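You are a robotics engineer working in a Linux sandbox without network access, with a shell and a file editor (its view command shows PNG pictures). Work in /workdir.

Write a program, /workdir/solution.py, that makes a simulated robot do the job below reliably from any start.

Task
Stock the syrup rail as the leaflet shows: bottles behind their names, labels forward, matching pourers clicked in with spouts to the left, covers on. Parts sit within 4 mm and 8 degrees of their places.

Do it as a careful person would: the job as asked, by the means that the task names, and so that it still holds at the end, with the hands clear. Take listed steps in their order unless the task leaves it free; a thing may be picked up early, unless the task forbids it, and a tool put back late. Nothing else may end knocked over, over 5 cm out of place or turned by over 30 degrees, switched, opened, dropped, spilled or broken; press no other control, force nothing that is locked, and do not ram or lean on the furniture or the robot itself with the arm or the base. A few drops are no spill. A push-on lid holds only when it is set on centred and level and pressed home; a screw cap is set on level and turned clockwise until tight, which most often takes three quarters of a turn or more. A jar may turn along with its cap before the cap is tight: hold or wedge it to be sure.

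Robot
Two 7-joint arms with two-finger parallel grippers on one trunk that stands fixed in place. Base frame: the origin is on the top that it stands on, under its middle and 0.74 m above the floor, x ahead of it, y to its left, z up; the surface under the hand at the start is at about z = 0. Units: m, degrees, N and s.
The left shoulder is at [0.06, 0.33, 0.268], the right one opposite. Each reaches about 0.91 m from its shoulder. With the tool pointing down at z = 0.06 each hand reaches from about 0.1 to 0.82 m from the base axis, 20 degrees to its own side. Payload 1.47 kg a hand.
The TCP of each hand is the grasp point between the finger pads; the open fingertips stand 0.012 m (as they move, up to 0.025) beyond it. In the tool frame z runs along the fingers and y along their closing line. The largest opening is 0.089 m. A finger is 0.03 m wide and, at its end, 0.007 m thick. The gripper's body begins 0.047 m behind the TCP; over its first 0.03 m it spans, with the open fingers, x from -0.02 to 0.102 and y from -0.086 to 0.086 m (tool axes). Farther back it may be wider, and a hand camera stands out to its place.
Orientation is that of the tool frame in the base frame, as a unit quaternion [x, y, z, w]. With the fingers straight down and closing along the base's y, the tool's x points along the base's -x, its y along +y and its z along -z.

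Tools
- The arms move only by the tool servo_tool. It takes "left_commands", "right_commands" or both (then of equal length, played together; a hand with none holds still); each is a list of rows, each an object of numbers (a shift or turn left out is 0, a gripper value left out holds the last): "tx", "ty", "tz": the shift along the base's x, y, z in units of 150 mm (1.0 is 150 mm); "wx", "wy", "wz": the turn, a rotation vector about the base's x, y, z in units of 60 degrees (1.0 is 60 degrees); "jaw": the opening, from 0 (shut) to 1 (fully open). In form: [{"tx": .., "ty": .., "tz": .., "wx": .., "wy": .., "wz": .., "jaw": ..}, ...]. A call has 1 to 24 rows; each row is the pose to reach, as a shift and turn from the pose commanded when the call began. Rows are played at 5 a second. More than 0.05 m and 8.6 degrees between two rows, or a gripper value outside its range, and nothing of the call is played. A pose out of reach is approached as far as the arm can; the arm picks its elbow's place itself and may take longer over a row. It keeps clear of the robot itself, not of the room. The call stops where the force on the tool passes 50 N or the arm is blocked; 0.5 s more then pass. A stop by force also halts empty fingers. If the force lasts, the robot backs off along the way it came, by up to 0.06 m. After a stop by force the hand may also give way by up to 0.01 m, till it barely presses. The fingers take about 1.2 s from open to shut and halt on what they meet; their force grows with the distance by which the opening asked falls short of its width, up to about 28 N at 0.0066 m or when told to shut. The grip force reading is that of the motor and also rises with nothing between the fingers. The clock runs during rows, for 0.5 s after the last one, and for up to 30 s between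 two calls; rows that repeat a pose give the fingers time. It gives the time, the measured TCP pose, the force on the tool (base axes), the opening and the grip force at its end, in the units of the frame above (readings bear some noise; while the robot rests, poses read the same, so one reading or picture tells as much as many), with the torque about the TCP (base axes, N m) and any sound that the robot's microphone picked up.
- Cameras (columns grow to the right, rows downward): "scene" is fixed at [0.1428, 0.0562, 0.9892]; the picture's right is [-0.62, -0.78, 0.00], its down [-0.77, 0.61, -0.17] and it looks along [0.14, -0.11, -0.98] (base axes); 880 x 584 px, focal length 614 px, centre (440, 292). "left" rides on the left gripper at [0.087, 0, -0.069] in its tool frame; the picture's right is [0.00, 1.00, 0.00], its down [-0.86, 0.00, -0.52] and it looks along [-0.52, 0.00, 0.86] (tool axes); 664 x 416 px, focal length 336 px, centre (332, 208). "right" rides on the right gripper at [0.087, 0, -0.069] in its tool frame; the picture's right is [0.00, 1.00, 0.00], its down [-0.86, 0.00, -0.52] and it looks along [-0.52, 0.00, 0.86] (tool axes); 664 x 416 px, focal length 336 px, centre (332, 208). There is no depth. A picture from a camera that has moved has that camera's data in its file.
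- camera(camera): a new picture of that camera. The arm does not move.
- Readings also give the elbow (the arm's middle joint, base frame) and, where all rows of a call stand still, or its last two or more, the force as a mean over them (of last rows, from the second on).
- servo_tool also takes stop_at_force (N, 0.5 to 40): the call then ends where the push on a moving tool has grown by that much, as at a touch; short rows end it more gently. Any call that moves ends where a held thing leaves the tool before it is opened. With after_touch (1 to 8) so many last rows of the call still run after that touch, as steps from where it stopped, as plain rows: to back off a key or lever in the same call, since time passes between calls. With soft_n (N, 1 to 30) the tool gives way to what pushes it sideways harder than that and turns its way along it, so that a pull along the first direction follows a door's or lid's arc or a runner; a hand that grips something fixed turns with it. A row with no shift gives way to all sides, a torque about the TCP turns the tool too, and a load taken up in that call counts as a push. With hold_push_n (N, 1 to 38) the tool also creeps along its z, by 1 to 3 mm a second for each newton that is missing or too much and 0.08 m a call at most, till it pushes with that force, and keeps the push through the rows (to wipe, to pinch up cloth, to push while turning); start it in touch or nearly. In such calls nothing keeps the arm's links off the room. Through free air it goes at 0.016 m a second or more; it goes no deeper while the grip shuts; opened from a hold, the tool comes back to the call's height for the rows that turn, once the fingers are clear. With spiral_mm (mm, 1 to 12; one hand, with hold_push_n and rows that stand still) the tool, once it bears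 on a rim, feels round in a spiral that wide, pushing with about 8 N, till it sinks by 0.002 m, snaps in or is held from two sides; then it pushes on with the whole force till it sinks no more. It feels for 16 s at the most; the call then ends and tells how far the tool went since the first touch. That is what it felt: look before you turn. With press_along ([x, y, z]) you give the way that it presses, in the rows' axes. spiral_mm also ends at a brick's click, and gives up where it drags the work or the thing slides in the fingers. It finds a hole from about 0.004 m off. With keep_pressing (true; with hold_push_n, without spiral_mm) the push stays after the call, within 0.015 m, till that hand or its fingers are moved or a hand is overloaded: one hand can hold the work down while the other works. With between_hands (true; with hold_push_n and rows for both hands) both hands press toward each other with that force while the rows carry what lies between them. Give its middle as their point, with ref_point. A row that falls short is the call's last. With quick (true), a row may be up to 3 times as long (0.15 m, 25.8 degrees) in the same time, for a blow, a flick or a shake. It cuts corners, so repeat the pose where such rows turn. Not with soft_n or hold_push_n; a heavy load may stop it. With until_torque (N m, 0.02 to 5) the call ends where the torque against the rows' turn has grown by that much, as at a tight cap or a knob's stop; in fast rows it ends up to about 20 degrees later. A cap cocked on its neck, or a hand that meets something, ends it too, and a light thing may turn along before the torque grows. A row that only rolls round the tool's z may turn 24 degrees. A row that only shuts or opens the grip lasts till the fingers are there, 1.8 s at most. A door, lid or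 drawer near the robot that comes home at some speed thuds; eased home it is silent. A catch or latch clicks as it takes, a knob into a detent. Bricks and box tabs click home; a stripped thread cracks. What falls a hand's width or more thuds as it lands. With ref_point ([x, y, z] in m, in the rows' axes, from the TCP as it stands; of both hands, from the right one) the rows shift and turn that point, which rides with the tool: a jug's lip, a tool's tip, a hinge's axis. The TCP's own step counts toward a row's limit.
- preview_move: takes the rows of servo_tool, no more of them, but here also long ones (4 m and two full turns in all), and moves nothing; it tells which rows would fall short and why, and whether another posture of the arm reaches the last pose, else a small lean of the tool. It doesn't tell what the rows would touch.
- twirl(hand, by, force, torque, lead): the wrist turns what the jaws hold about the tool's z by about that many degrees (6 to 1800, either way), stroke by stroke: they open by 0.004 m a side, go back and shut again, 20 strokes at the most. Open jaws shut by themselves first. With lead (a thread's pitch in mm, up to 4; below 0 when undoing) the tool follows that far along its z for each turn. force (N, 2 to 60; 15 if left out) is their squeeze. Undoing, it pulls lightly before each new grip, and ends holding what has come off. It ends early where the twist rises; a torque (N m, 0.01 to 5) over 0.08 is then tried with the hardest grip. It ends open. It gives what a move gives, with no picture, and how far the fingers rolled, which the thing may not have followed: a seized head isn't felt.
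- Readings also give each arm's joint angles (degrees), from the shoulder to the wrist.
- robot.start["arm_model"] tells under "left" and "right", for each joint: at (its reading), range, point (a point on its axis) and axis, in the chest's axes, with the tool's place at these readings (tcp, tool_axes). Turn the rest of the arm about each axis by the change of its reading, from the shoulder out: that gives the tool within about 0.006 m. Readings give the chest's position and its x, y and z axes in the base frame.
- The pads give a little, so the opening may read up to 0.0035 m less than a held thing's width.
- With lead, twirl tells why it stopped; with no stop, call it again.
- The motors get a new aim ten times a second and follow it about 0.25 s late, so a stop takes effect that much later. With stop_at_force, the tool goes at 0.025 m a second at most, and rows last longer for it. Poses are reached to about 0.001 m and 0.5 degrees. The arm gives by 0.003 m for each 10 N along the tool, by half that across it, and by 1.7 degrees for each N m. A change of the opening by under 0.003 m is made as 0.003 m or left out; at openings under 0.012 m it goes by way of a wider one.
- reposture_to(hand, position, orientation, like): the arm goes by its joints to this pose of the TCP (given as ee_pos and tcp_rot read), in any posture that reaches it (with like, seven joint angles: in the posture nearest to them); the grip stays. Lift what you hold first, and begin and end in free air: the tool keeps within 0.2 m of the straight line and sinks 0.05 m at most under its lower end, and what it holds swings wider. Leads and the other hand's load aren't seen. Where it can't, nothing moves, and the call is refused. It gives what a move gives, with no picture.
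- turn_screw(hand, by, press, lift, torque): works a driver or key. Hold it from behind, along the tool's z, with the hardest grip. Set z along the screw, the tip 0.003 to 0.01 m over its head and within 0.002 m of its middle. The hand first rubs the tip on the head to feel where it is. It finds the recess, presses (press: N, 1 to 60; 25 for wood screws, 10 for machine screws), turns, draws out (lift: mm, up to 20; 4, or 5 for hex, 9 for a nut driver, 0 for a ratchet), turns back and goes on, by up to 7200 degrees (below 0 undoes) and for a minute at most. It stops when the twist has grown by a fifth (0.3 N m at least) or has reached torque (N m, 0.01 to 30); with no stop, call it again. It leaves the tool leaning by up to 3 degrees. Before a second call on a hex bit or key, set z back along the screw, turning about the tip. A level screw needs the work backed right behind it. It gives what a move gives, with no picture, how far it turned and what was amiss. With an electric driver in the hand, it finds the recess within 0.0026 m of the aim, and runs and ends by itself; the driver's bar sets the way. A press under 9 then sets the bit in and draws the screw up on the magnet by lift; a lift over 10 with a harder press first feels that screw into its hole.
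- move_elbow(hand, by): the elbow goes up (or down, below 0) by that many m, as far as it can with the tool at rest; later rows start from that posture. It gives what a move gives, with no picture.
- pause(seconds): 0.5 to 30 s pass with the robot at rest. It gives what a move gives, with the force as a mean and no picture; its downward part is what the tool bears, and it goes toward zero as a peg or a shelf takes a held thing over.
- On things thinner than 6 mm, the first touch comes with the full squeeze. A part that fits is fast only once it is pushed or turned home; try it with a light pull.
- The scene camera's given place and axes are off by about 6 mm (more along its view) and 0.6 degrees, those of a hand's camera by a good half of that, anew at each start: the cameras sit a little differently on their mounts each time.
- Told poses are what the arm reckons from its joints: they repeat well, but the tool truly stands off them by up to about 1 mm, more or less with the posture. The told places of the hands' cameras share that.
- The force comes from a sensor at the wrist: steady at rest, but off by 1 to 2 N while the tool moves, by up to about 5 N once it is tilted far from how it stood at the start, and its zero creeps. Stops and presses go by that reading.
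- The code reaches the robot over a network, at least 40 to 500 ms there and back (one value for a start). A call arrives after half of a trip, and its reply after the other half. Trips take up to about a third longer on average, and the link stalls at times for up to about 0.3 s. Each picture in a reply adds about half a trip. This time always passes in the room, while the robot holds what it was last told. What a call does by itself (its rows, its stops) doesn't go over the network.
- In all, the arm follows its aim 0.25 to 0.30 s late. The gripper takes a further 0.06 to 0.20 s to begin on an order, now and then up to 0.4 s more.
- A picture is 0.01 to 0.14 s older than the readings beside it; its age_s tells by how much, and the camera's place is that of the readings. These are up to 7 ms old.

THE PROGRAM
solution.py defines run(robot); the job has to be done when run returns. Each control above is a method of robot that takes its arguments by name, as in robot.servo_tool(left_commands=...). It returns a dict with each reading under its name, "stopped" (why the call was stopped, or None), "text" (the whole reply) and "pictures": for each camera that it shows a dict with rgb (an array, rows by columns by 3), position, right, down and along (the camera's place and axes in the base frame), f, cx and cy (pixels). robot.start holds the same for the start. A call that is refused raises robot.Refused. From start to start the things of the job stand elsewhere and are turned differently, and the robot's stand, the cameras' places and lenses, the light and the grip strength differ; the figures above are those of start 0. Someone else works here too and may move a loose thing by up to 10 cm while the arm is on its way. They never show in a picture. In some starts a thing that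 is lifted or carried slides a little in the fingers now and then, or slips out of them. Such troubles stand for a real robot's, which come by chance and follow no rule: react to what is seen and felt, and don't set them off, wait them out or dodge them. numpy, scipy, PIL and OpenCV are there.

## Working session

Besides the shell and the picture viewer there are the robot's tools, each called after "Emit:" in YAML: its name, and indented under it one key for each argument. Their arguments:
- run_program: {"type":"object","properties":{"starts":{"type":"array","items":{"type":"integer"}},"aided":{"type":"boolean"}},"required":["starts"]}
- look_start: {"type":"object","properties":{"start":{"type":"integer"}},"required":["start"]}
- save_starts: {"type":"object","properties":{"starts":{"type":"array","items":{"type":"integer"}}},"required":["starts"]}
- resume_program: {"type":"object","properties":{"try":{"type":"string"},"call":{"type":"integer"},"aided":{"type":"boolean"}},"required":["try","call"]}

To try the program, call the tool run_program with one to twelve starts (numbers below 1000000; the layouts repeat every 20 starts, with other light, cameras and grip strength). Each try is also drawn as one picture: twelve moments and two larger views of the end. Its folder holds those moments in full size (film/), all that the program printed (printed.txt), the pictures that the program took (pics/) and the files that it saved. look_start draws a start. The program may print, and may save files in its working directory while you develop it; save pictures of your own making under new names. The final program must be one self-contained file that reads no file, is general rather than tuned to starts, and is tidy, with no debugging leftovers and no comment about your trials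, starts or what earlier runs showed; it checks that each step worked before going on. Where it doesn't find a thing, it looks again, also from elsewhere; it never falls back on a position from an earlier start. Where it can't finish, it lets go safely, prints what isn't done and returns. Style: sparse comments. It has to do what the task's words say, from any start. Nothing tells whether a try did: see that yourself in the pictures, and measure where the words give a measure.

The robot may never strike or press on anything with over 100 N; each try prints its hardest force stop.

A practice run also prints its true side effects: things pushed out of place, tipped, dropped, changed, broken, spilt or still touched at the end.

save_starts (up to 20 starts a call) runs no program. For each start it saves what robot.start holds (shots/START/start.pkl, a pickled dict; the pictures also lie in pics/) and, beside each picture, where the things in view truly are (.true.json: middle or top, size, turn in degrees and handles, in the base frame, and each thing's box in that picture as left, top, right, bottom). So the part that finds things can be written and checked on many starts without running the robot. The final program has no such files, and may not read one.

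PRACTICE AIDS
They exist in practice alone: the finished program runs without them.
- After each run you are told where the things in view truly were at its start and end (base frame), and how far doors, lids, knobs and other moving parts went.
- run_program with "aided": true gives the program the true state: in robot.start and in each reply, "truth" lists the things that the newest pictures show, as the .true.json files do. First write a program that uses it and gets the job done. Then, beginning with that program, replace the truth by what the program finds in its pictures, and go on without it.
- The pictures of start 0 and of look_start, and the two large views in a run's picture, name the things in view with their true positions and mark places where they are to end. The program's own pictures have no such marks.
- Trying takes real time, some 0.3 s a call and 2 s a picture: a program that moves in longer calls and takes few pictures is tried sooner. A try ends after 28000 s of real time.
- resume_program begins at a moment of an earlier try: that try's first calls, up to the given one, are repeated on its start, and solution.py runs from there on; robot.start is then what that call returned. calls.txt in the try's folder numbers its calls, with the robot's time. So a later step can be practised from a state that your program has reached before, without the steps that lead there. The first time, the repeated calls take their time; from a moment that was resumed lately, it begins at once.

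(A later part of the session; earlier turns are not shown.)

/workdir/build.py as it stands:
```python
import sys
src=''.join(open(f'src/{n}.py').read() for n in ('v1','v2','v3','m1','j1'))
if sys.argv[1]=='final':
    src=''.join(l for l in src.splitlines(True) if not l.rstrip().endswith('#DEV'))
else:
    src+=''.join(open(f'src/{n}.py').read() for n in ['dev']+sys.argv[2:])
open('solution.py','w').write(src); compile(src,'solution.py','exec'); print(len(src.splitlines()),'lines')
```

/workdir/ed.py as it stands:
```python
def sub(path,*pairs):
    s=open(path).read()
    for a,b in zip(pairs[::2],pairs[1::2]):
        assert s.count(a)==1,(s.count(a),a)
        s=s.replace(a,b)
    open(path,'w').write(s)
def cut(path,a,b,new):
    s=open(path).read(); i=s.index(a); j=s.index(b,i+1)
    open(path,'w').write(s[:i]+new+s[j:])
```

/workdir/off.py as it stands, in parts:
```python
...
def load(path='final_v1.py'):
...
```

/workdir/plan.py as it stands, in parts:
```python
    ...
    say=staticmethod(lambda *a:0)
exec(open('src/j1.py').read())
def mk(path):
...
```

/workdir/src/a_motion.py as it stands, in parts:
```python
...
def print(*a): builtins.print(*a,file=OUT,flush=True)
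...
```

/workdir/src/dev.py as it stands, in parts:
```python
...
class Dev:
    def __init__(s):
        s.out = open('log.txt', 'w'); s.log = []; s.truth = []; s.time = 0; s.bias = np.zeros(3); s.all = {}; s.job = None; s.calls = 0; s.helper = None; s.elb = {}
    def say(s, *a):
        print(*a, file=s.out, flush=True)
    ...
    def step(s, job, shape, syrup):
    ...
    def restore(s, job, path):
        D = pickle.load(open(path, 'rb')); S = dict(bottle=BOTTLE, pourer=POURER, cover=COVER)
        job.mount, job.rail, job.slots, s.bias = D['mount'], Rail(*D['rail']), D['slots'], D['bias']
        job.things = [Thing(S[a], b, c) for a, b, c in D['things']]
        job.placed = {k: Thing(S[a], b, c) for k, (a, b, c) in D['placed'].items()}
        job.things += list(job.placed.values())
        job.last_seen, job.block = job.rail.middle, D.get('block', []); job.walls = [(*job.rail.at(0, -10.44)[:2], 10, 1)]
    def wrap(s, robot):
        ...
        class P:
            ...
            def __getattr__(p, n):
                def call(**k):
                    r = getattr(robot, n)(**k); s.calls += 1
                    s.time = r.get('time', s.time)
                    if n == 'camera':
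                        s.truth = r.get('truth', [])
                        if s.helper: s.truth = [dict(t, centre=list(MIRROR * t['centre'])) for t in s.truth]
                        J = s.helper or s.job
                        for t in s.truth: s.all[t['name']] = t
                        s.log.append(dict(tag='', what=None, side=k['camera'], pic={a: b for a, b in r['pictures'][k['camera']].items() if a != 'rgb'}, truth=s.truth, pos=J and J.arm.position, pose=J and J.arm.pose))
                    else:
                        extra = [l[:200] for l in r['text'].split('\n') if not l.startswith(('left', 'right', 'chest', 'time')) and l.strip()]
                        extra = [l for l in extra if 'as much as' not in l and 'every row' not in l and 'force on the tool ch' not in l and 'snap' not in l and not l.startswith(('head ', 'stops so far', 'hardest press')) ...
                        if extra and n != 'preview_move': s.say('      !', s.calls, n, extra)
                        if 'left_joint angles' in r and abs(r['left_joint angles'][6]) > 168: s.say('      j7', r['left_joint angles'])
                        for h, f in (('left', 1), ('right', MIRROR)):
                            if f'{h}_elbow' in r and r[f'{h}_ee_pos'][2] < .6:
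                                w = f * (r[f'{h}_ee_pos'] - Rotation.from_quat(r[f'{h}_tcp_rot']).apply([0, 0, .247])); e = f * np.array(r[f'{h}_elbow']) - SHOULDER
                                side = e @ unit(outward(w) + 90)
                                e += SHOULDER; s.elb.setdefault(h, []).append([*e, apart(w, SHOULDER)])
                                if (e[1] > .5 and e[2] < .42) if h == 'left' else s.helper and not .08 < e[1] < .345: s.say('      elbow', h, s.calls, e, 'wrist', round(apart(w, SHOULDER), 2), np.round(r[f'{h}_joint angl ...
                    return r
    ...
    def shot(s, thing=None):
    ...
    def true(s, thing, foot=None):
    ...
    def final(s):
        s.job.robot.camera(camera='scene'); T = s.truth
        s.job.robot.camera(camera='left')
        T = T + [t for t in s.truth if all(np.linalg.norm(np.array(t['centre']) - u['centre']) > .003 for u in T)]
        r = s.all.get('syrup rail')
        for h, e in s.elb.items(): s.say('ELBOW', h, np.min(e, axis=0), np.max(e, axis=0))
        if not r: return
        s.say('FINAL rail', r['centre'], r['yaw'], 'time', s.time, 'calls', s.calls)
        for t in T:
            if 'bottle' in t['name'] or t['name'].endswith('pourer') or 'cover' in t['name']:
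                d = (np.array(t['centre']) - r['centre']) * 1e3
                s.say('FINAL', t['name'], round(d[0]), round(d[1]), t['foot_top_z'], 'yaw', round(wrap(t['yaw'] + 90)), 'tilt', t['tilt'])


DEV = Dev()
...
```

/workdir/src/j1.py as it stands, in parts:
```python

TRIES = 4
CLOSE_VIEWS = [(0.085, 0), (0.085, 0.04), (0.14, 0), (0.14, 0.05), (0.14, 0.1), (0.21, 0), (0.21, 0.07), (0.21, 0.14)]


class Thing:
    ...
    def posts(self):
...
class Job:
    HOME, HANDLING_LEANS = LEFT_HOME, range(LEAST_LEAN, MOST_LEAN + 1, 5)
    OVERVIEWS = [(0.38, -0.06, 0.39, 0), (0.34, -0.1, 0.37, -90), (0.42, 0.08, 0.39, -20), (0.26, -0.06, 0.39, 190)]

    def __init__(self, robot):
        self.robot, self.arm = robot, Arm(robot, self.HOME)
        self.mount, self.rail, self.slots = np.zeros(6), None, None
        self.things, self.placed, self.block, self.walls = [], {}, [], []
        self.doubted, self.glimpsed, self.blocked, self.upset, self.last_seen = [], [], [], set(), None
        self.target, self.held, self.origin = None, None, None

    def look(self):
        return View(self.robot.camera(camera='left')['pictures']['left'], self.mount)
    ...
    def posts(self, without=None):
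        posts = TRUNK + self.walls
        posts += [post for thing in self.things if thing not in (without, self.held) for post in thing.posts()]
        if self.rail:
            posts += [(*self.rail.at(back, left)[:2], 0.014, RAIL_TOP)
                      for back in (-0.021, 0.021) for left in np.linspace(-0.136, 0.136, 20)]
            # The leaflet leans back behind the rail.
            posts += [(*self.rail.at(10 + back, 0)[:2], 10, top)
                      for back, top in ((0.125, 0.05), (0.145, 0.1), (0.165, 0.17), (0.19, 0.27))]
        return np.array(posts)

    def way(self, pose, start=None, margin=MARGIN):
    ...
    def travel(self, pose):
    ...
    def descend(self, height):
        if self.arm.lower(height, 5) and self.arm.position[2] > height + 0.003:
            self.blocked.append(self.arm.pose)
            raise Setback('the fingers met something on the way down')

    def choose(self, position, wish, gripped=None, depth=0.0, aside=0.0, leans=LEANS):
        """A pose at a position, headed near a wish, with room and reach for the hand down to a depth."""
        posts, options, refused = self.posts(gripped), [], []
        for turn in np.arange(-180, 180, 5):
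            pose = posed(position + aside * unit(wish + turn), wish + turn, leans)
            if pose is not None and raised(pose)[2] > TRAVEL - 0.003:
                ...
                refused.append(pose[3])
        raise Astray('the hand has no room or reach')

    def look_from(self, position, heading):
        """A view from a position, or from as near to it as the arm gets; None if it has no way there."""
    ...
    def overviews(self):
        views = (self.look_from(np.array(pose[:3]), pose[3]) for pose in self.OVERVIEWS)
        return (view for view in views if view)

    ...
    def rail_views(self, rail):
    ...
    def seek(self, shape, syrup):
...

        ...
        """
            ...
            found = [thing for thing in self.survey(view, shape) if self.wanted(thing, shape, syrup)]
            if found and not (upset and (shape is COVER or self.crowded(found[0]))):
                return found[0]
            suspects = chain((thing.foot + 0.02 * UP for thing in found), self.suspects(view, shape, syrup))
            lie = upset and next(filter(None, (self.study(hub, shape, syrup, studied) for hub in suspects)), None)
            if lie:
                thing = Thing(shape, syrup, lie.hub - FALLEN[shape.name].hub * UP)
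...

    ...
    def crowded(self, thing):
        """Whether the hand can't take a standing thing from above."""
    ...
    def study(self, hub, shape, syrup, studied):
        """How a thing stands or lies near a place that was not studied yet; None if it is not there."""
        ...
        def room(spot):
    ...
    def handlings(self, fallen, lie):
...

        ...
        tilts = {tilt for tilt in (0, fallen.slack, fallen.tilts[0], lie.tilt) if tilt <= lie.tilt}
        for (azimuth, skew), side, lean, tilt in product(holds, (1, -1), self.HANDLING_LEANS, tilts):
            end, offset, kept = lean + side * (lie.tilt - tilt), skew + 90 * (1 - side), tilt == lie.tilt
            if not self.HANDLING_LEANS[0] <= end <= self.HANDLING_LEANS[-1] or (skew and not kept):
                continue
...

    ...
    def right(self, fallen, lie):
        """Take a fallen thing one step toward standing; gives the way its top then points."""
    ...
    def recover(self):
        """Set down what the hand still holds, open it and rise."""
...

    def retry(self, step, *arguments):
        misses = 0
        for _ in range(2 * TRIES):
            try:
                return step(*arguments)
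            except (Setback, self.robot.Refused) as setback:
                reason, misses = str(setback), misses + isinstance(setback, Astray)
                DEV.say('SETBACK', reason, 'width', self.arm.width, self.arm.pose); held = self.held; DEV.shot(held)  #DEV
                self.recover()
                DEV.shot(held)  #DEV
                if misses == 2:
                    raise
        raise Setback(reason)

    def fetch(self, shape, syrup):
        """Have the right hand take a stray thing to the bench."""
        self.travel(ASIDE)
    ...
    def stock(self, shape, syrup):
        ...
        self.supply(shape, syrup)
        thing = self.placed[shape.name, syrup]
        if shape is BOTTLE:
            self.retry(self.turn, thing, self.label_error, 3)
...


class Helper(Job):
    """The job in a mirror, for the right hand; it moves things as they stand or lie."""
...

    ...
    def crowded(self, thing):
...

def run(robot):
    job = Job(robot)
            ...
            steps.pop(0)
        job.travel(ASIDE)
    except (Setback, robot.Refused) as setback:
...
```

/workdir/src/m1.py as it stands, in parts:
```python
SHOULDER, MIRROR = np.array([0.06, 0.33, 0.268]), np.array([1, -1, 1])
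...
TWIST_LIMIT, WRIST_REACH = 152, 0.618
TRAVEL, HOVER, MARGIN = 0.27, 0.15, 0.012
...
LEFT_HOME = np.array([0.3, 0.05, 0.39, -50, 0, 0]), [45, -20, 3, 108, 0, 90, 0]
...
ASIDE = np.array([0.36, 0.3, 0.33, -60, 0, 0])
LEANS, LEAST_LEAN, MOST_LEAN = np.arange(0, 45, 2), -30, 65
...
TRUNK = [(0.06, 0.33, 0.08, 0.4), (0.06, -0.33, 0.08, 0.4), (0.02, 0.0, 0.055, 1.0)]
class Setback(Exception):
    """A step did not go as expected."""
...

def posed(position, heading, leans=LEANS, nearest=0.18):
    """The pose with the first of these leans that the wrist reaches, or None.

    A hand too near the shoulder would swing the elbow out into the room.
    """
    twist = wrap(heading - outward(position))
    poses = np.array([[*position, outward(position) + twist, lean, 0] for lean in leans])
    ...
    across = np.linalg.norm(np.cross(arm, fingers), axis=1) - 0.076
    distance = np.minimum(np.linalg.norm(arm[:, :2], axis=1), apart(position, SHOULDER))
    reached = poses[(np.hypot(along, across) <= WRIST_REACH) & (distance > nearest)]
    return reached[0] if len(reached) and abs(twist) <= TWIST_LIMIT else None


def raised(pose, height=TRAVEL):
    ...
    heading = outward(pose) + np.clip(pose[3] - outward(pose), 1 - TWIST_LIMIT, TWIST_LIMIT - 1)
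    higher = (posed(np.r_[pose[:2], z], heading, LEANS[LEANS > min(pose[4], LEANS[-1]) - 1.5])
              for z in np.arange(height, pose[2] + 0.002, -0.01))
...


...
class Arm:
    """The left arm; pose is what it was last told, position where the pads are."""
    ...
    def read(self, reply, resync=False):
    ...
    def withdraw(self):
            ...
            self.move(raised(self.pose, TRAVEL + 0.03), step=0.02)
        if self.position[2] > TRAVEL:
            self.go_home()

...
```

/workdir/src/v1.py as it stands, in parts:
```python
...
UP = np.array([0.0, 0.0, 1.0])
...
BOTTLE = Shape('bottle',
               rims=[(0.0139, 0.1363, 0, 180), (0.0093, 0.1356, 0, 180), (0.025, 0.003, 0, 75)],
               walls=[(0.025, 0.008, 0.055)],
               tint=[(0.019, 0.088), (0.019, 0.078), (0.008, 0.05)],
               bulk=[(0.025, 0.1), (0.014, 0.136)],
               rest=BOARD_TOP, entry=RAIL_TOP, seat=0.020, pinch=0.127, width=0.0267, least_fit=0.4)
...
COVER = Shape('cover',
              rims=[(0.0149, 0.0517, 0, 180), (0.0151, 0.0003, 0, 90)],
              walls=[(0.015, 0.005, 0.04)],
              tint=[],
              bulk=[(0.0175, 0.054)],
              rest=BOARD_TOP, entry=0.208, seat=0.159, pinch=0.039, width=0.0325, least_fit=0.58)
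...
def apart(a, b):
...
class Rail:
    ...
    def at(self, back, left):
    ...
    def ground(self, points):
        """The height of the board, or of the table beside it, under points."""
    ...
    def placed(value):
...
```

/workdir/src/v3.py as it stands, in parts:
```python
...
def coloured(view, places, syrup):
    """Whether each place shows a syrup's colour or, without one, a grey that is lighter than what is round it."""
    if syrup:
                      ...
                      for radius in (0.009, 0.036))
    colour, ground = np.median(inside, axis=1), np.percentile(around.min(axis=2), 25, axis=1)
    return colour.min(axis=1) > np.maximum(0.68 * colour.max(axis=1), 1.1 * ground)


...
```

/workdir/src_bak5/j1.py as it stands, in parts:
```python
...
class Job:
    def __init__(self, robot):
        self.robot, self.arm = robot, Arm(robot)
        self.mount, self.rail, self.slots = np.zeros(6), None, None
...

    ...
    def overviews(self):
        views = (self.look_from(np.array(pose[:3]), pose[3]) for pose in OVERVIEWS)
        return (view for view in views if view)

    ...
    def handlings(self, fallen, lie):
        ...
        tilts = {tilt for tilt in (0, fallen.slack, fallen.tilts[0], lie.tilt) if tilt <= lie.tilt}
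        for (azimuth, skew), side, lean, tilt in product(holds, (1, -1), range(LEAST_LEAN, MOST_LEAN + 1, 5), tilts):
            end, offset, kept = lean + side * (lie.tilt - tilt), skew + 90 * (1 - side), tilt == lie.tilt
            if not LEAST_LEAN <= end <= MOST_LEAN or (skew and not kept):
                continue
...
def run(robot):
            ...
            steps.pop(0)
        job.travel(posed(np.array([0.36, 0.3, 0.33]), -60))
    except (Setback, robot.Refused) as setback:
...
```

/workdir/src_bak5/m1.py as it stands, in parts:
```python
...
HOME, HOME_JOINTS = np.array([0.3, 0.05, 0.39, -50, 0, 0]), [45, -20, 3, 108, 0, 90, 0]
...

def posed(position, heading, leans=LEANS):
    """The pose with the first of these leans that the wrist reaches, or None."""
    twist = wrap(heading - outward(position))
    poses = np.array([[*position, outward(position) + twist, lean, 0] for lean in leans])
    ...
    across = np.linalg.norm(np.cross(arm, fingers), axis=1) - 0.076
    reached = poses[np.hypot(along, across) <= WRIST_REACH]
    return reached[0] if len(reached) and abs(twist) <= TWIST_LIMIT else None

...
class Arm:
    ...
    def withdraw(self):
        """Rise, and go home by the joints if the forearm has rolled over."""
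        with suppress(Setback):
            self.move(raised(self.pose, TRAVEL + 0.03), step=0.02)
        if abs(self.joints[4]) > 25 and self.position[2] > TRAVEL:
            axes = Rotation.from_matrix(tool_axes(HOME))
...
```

View /workdir/v/s.png

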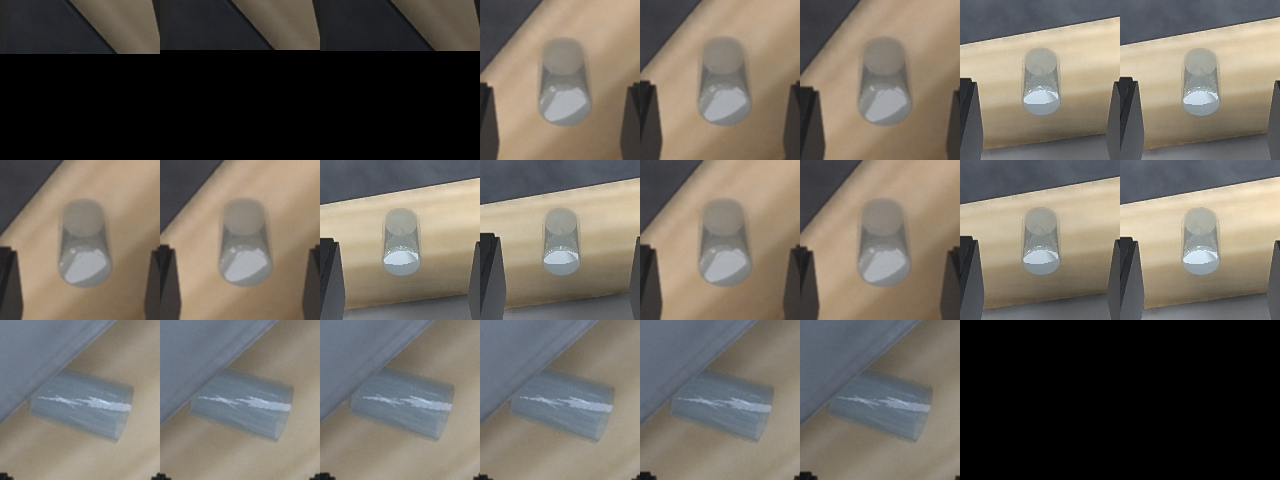

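```bash
cd /workdir && rm -rf src_bak6 && cp -r src src_bak6 && cp src_bak5/v1.py src_bak5/m1.py src_bak5/dev.py src/ && cat > e.py <<'E'
from ed import *
m='src/m1.py'
sub(m,'''def posed(position, heading, leans=LEANS):
    """The pose with the first of these leans that the wrist reaches, or None."""
''','''def posed(position, heading, leans=LEANS, nearest=0.18):
    """The pose with the first of these leans that the wrist reaches, or None.

    A hand too near the shoulder would swing the elbow out into the room.
    """
''','''    reached = poses[np.hypot(along, across) <= WRIST_REACH]
''','''    distance = np.minimum(np.linalg.norm(arm[:, :2], axis=1), apart(position, SHOULDER))
    reached = poses[(np.hypot(along, across) <= WRIST_REACH) & (distance > nearest)]
''','"""Rise, and go home by the joints if the forearm has rolled over."""','"""Rise and go home by the joints, which undoes any drift of the elbow."""',
'if abs(self.joints[4]) > 25 and self.position[2] > TRAVEL:','if self.position[2] > TRAVEL:')
j='src/j1.py'
sub(j,'''    HOME, HANDLING_LEANS = LEFT_HOME, range(LEAST_LEAN, MOST_LEAN + 1, 5)
    OVERVIEWS = [(0.38, -0.06, 0.39, 0), (0.34, -0.1, 0.37, -90), (0.42, 0.08, 0.39, -20), (0.26, -0.06, 0.39, 190)]

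''','','Arm(robot, self.HOME)','Arm(robot)',
'TRIES = 4\n','TRIES = 4\nOVERVIEWS = [(0.38, -0.06, 0.39, 0), (0.34, -0.1, 0.37, -90), (0.42, 0.08, 0.39, -20), (0.26, -0.06, 0.39, 190)]\n',
'in self.OVERVIEWS','in OVERVIEWS',
'(1, -1), self.HANDLING_LEANS, tilts)','(1, -1), range(LEAST_LEAN, MOST_LEAN + 1, 5), tilts)',
'self.HANDLING_LEANS[0] <= end <= self.HANDLING_LEANS[-1]','LEAST_LEAN <= end <= MOST_LEAN')
s=open(j).read().replace('raise Astray','raise Setback'); open(j,'w').write(s)
cut(j,'    def retry(self','        thing = self.placed[shape.name, syrup]\n        if shape is BOTTLE:','''    def retry(self, step, *arguments):
        for _ in range(2 * TRIES):
            try:
                return step(*arguments)
            except (Setback, self.robot.Refused) as setback:
                reason = str(setback)
                DEV.say('SETBACK', reason, 'width', self.arm.width, self.arm.pose); held = self.held; DEV.shot(held)  #DEV
                self.recover()
                DEV.shot(held)  #DEV
        raise Setback(reason)

    def stock(self, shape, syrup):
        DEV.step(self, shape, syrup)  #DEV
        self.doubted, self.glimpsed, self.origin = [], [], None
        self.retry(self.bring, shape, syrup)
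''')
cut(j,'class Helper(Job)','def run(robot)','')
sub(j,'job.travel(ASIDE)','job.travel(posed(np.array([0.36, 0.3, 0.33]), -60))')
sub(j,'''            if found and not (upset and (shape is COVER or self.crowded(found[0]))):
                return found[0]
            suspects = chain((thing.foot + 0.02 * UP for thing in found), self.suspects(view, shape, syrup))
            lie = upset and next(filter(None, (self.study(hub, shape, syrup, studied) for hub in suspects)), None)
''','''            if found and not (upset and shape is COVER or self.crowded(found[0])):
                return found[0]
            suspects = chain((thing.foot + 0.02 * UP for thing in found),
                             self.suspects(view, shape, syrup) if upset else ())
            lie = next(filter(None, (self.study(hub, shape, syrup, studied) for hub in suspects)), None)
''')
sub('src/v3.py','''    """Whether each place shows a syrup's colour or, without one, a grey that is lighter than what is round it."""''',
'''    """Whether each place shows a syrup's colour or, without one, a grey lighter or cooler than what is round it."""''',
'''    colour, ground = np.median(inside, axis=1), np.percentile(around.min(axis=2), 25, axis=1)
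    return colour.min(axis=1) > np.maximum(0.68 * colour.max(axis=1), 1.1 * ground)
''','''    colour, ground = np.median(inside, axis=1), np.median(around, axis=1)
    lighter = colour.min(axis=1) > 1.1 * np.percentile(around.min(axis=2), 25, axis=1)
    cooler = ((ground - colour) @ [1, 0, -1] > 0.1 * ground[:, 0]) & (colour.min(axis=1) > 0.72 * ground.min(axis=1))
    return (colour.min(axis=1) > 0.68 * colour.max(axis=1)) & (lighter | cooler)
''')
sub('src/dev.py',"job.last_seen, job.block = job.rail.middle, D.get('block', [])","job.last_seen, job.block = job.rail.middle, D.get('block', []); job.walls = [(*job.rail.at(0, -10.44)[:2], 10, 1)]")
E
python3 e.py && diff -u src_bak5/j1.py src/j1.py; grep -n "elbow" src/dev.py
```

```text
--- src_bak5/j1.py	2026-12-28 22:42:27.650499885 +0000
+++ src/j1.py	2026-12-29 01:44:09.570056110 +0000
@@ -23,8 +23,8 @@
     def __init__(self, robot):
         self.robot, self.arm = robot, Arm(robot)
         self.mount, self.rail, self.slots = np.zeros(6), None, None
-        self.things, self.placed, self.block = [], {}, []
-        self.doubted, self.blocked, self.upset, self.last_seen = [], [], set(), None
+        self.things, self.placed, self.block, self.walls = [], {}, [], []
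+        self.doubted, self.glimpsed, self.blocked, self.upset, self.last_seen = [], [], [], set(), None
         self.target, self.held, self.origin = None, None, None
 
     def look(self):
@@ -34,7 +34,8 @@
         self.things = [other for other in self.things if not thing.replaces(other)] + [thing]
 
     def posts(self, without=None):
-        posts = TRUNK + [post for thing in self.things if thing not in (without, self.held) for post in thing.posts()]
+        posts = TRUNK + self.walls
+        posts += [post for thing in self.things if thing not in (without, self.held) for post in thing.posts()]
         if self.rail:
             posts += [(*self.rail.at(back, left)[:2], 0.014, RAIL_TOP)
                       for back in (-0.021, 0.021) for left in np.linspace(-0.136, 0.136, 20)]
@@ -110,6 +111,12 @@
         DEV.survey(found, self)  #DEV
         return [thing for _, thing in found]
 
+    def rail_views(self, rail):
+        places = ((0, 0.08, 0.28, 0), (0, -0.06, 0.28, -90), (-0.07, 0, 0.3, 190))
+        views = (self.look_from(np.r_[rail.at(back, left)[:2], height], rail.turn + heading)
+                 for back, left, height, heading in places)
+        return [view for view in views if view]
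+
     def prepare(self):
         """Clear the right arm away, find the rail, calibrate the camera on it and read its names."""
         for heading in (self.arm.pose[3], -60):
@@ -123,12 +130,9 @@
                 break
         else:
             raise Setback('the rail was not found')
-        views = [overview]
-        for back, left, height, heading in ((0, 0.08, 0.28, 0), (0, -0.06, 0.28, -90), (-0.07, 0, 0.3, 190)):
-            views.append(self.look_from(np.r_[rail.at(back, left)[:2], height], rail.turn + heading))
-        views = [view for view in views if view]
+        views = [overview] + self.rail_views(rail)
         self.mount, self.rail = calibrate(views, rail)
-        self.last_seen = self.rail.middle
+        self.last_seen, self.walls = self.rail.middle, [(*self.rail.at(0, -10.44)[:2], 10, 1)]
         DEV.calibrated(self, views)  #DEV
         self.slots = self.rail.names(views[-1])
         for left in (0.05, -0.05):
@@ -141,41 +145,51 @@
             self.survey(overview, shape)
         self.block = [(*thing.foot[:2], 0.03, 0.034) for thing in self.things if thing.shape is POURER]
 
-    def find(self, shape, syrup):
-        """Look for a loose thing round where it was last seen, then over the whole board; stand it up if it lies."""
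-        def wanted(things):
-            return [thing for thing in things if thing.shape is shape and thing.syrup in (syrup, None)
-                    and thing not in self.placed.values()]
+    def wanted(self, thing, shape, syrup):
+        return thing.shape is shape and thing.syrup in (syrup, None) and thing not in self.placed.values()
 
-        upset, syrup, laid = shape.name in self.upset, syrup if shape.tint else None, np.zeros(3)
-        for _ in range(2 * TRIES):
-            known, studied = [thing.foot for thing in wanted(self.things)] or [self.last_seen], []
-            near = np.r_[np.mean(known, axis=0)[:2], 0.31]
-            nearby = (self.look_from(near + 0.03 * unit(heading), heading)
-                      for heading in outward(near) + np.array([-45, 50, 135, -130]))
-            for view in filter(None, chain(nearby, self.overviews())):
-                found = wanted(self.survey(view, shape))
-                if found and not (upset and (shape is COVER or self.crowded(found[0]))):
-                    return found[0]
-                suspects = chain((thing.foot + 0.02 * UP for thing in found), self.suspects(view, shape, syrup))
-                lie = upset and next(filter(None, (self.study(hub, shape, syrup, studied) for hub in suspects)), None)
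-                if lie:
-                    thing = Thing(shape, syrup, lie.hub - FALLEN[shape.name].hub * UP)
-                    self.things = [other for other in self.things if not (wanted([other]) and thing.replaces(other))]
-                    if lie.tilt == 0 and not self.crowded(thing):
-                        self.remember(thing)
-                        return thing
-                    # The two ends of a lying cover look alike, but those of one that stood upside down are known.
-                    if slanted(lie.azimuth, lie.tilt) @ laid < -0.8:
-                        lie = lie._replace(azimuth=lie.azimuth + 180)
-                    laid = self.right(FALLEN[shape.name], lie) * (lie.tilt == 180)
-                    break
-            else:
-                break
+    def seek(self, shape, syrup):
+        """Look round where a loose thing was last seen, then over the whole board.
+
+        Gives the thing if it stands free, and else its lie.
+        """
+        upset, syrup, studied = shape.name in self.upset, syrup if shape.tint else None, []
+        known = [thing.foot for thing in self.things if self.wanted(thing, shape, syrup)] or [self.last_seen]
+        near = np.r_[np.mean(known, axis=0)[:2], 0.31]
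+        nearby = (self.look_from(near + 0.03 * unit(heading), heading)
+                  for heading in outward(near) + np.array([-45, 50, 135, -130]))
+        for view in filter(None, chain(nearby, self.overviews())):
+            found = [thing for thing in self.survey(view, shape) if self.wanted(thing, shape, syrup)]
+            if found and not (upset and shape is COVER or self.crowded(found[0])):
+                return found[0]
+            suspects = chain((thing.foot + 0.02 * UP for thing in found),
+                             self.suspects(view, shape, syrup) if upset else ())
+            lie = next(filter(None, (self.study(hub, shape, syrup, studied) for hub in suspects)), None)
+            if lie:
+                thing = Thing(shape, syrup, lie.hub - FALLEN[shape.name].hub * UP)
+                self.things = [other for other in self.things
+                               if not (self.wanted(other, shape, syrup) and thing.replaces(other))]
+                if lie.tilt or self.crowded(thing):
+                    return lie
+                self.remember(thing)
+                return thing
         self.last_seen, self.doubted = near, []
-        self.things = [thing for thing in self.things if not wanted([thing])]
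+        self.things = [thing for thing in self.things if not self.wanted(thing, shape, syrup)]
         self.upset.add(shape.name)
-        raise Setback(f'the {shape.name} was not found standing')
+        raise Setback(f'the {shape.name} was not found')
+
+    def find(self, shape, syrup):
+        """A loose thing that stands free; one that has fallen is stood up."""
+        laid = np.zeros(3)
+        for _ in range(2 * TRIES):
+            found = self.seek(shape, syrup)
+            if isinstance(found, Thing):
+                return found
+            # The two ends of a lying cover look alike, but those of one that stood upside down are known.
+            if slanted(found.azimuth, found.tilt) @ laid < -0.8:
+                found = found._replace(azimuth=found.azimuth + 180)
+            laid = self.right(FALLEN[shape.name], found) * (found.tilt == 180)
+        raise Setback(f'the {shape.name} could not be stood up')
 
     def crowded(self, thing):
         """Whether the hand can't take a standing thing from above."""
@@ -185,10 +199,14 @@
         return True
 
     def suspects(self, view, shape, syrup):
-        """Places in a view where a fallen thing may lie, the likeliest first."""
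-        lies = search_fallen(view, FALLEN[shape.name], self.rail.middle, self.posts(), syrup)
+        """Places in a view where a fallen thing may lie, the likeliest first; a faint cover must show twice."""
+        lies = search_fallen(view, FALLEN[shape.name], self.rail.middle, np.vstack([self.posts(), *self.block]), syrup)
         DEV.say('  fallen?', [(round(lie.fit, 2), lie.hub[:2]) for lie in lies if lie.fit > .3])  #DEV
-        yield from (lie.hub for lie in sorted(lies, key=lambda lie: -lie.fit) if lie.fit > (0.35 if syrup else 0.5))
+        before, self.glimpsed = self.glimpsed, self.glimpsed + [lie.hub for lie in lies if lie.fit > 0.42]
+        for lie in sorted(lies, key=lambda lie: -lie.fit):
+            again = any(apart(lie.hub, hub) < 0.016 for hub in before)
+            if lie.fit > (0.35 if syrup else 0.5 if again else 0.68):
+                yield lie.hub
 
     def study(self, hub, shape, syrup, studied):
         """How a thing stands or lies near a place that was not studied yet; None if it is not there."""
@@ -217,15 +235,17 @@
         """Two views of a place near the ground, with nothing in the way."""
         posts, views = self.posts(), []
         others = posts[apart(posts, hub) > 0.015] + [0, 0, 0.008, 0.008]
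-        headings = sorted(outward(hub) + np.arange(-150, 151, 25), key=lambda heading: abs(heading - self.arm.pose[3]))
+        headings = outward(hub) + np.array(sorted(range(-150, 151, 25), key=lambda twist: abs(abs(twist) - 40)))
         for (distance, aside), lean, heading in product(CLOSE_VIEWS, (0, 15, 30), headings):
-            pose = posed(hub - distance * slanted(heading, 180 - lean) + aside * unit(heading), heading, [lean])
+            pose = posed(hub - distance * slanted(heading, 180 - lean) + aside * unit(heading), heading, [lean], 0.25)
             if len(views) < 2 and pose is not None and clearance(np.linspace(pose, raised(pose), 5), posts) > MARGIN:
                 eye = pose[:3] + tool_axes(pose) @ CAMERA
                 if (all(apart(eye, view.position) > 0.1 for view in views)
                         and not hidden(hub, eye, others) and self.arm.reaches(self.way(pose))):
                     self.travel(pose)
                     views.append(self.look())
+        if views:
+            self.arm.withdraw()
         return views
 
     def bench(self):
@@ -336,8 +356,9 @@
         thing.views.append(self.look())
         reach, depths = (0.01, (-0.012, -0.006, 0, 0.006)) if first else (0.003, (-0.003, 0, 0.003))
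         foot, _ = locate(thing.views, shape, thing.foot, reach, depths)
-        DEV.located('observe', thing, foot, likeness(thing.views[-1:], shape, foot), self)  #DEV
-        if likeness(thing.views[-1:], shape, foot) < shape.least_fit - (0 if first else 0.14):
+        fit = locate(thing.views[-1:], shape, foot, 0.0014, free_height=False)[1]
+        DEV.located('observe', thing, foot, fit, self)  #DEV
+        if fit < shape.least_fit - (0 if first else 0.14):
             self.doubted.append(thing.foot)
             raise Setback(f'the {shape.name} is not where it was expected')
         thing.foot = foot
@@ -624,7 +645,7 @@
 
     def stock(self, shape, syrup):
         DEV.step(self, shape, syrup)  #DEV
-        self.doubted, self.origin = [], None
+        self.doubted, self.glimpsed, self.origin = [], [], None
         self.retry(self.bring, shape, syrup)
         thing = self.placed[shape.name, syrup]
         if shape is BOTTLE:
```

```bash
cd /workdir && cat > e.py <<'E'
from ed import *
sub('src/m1.py',"LEANS[LEANS > min(pose[4], LEANS[-1]) - 1.5])","LEANS[LEANS > min(pose[4], LEANS[-1]) - 1.5], 0)")
j='src/j1.py'
sub(j,'self.things, self.placed, self.block, self.walls = [], {}, [], []','self.things, self.placed, self.block = [], {}, []',
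'''        posts = TRUNK + self.walls
        posts += [post for thing in self.things if thing not in (without, self.held) for post in thing.posts()]
''','''        posts = TRUNK + [post for thing in self.things if thing not in (without, self.held) for post in thing.posts()]
''','''            # The leaflet leans back behind the rail.
''','''            # The leaflet leans back behind the rail, and the table ends at a wall on the right.
''','''(0.165, 0.17), (0.19, 0.27))]
''','''(0.165, 0.17), (0.19, 0.27))]
            posts += [(*self.rail.at(0, -10.44)[:2], 10, 1)]
''','self.last_seen, self.walls = self.rail.middle, [(*self.rail.at(0, -10.44)[:2], 10, 1)]','self.last_seen = self.rail.middle',
'''        views = [overview] + self.rail_views(rail)
''','''        views = [overview]
        for back, left, height, heading in ((0, 0.08, 0.28, 0), (0, -0.06, 0.28, -90), (-0.07, 0, 0.3, 190)):
            views.append(self.look_from(np.r_[rail.at(back, left)[:2], height], rail.turn + heading))
        views = [view for view in views if view]
''')
cut(j,'    def rail_views','    def prepare','')
sub('src/dev.py',"; job.walls = [(*job.rail.at(0, -10.44)[:2], 10, 1)]","")
sub('src/dev.py',"s.calls = 0\n","s.calls = 0; s.elb = []\n","""s.say('      j7', r['left_joint angles'])
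""","""s.say('      j7', r['left_joint angles'])
                        if 'left_elbow' in r:
                            e = r['left_elbow']; s.elb.append(e)
                            if e[1] > .5 and e[2] < .42: s.say('      elbow', s.calls, e, np.round(r['left_joint angles']))
""","        if not r: return\n","        s.say('ELBOW', np.min(s.elb, axis=0), np.max(s.elb, axis=0))\n        if not r: return\n")
E
python3 e.py; python3 - <<'E'
import glob,json,numpy as np
R=[]
for f in glob.glob('/workdir/shots/*/pics/*scene*.true.json'):
    T=json.load(open(f)); T=T if isinstance(T,list) else T.get('things',T)
    rail=[t for t in T if t['name']=='syrup rail']
    for t in T:
        if 'bottle' in t['name'] and 'small' in t['name'] or t['name'].endswith('pourer') or 'cover' in t['name']:
            c=t.get('centre') or t.get('middle'); R.append((np.hypot(c[0]-.06,c[1]-.33),c[0],c[1],t['name']))
R.sort(); print(len(R),R[:4],R[-3:]); A=np.array([r[1:3] for r in R]); print(A.min(0),A.max(0))
E
sed -n 1,5p src/v1.py
```

```text
237 [(np.float64(0.24840289853381342), 0.258, 0.18, 'purple pourer'), (np.float64(0.24840289853381342), 0.258, 0.18, 'purple pourer'), (np.float64(0.2488051446413438), 0.208, 0.13, 'purple pourer'), (np.float64(0.2488051446413438), 0.208, 0.13, 'purple pourer')] [(np.float64(0.7456037821792484), 0.33, -0.365, 'dust cover'), (np.float64(0.7586751610537938), 0.322, -0.382, 'dust cover'), (np.float64(0.7651307077878917), 0.38, -0.365, 'dust cover')]
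[ 0.192 -0.382] [0.432 0.18 ]
"""Stock the syrup rail: bottles, then pourers, then covers, all with the left hand.

Lengths are in metres, angles in degrees. A thing's place is the middle of its foot.
"""
from collections import namedtuple
```

```bash
cd /workdir && python3 build.py final && cp solution.py cand_v2.py && python3 -m pyflakes solution.py 2>/dev/null; awk 'length>120' solution.py | wc -l; python3 - <<'E'
import pickle,numpy as np
rows=pickle.load(open('/workdir/v/cov_rows.pkl','rb'))
def new(c,g,gm):
    return c.min()>.68*c.max() and (c.min()>1.1*g or ((gm-c)@[1,0,-1]>.1*gm[0] and c.min()>.72*gm.min()))
for truth in (True,False):
    R=[r for r in rows if r[2]==truth and r[6].max()>0 and (truth or r[3]>.35)]
    print(truth,len(R),'old',sum(r[9] for r in R),'new',sum(new(*r[6:9]) for r in R))
E
python3 build.py dev x_cfall
```

```text
1391 lines
0
True 425 old 406 new 425
False 146 old 41 new 44
1570 lines
```

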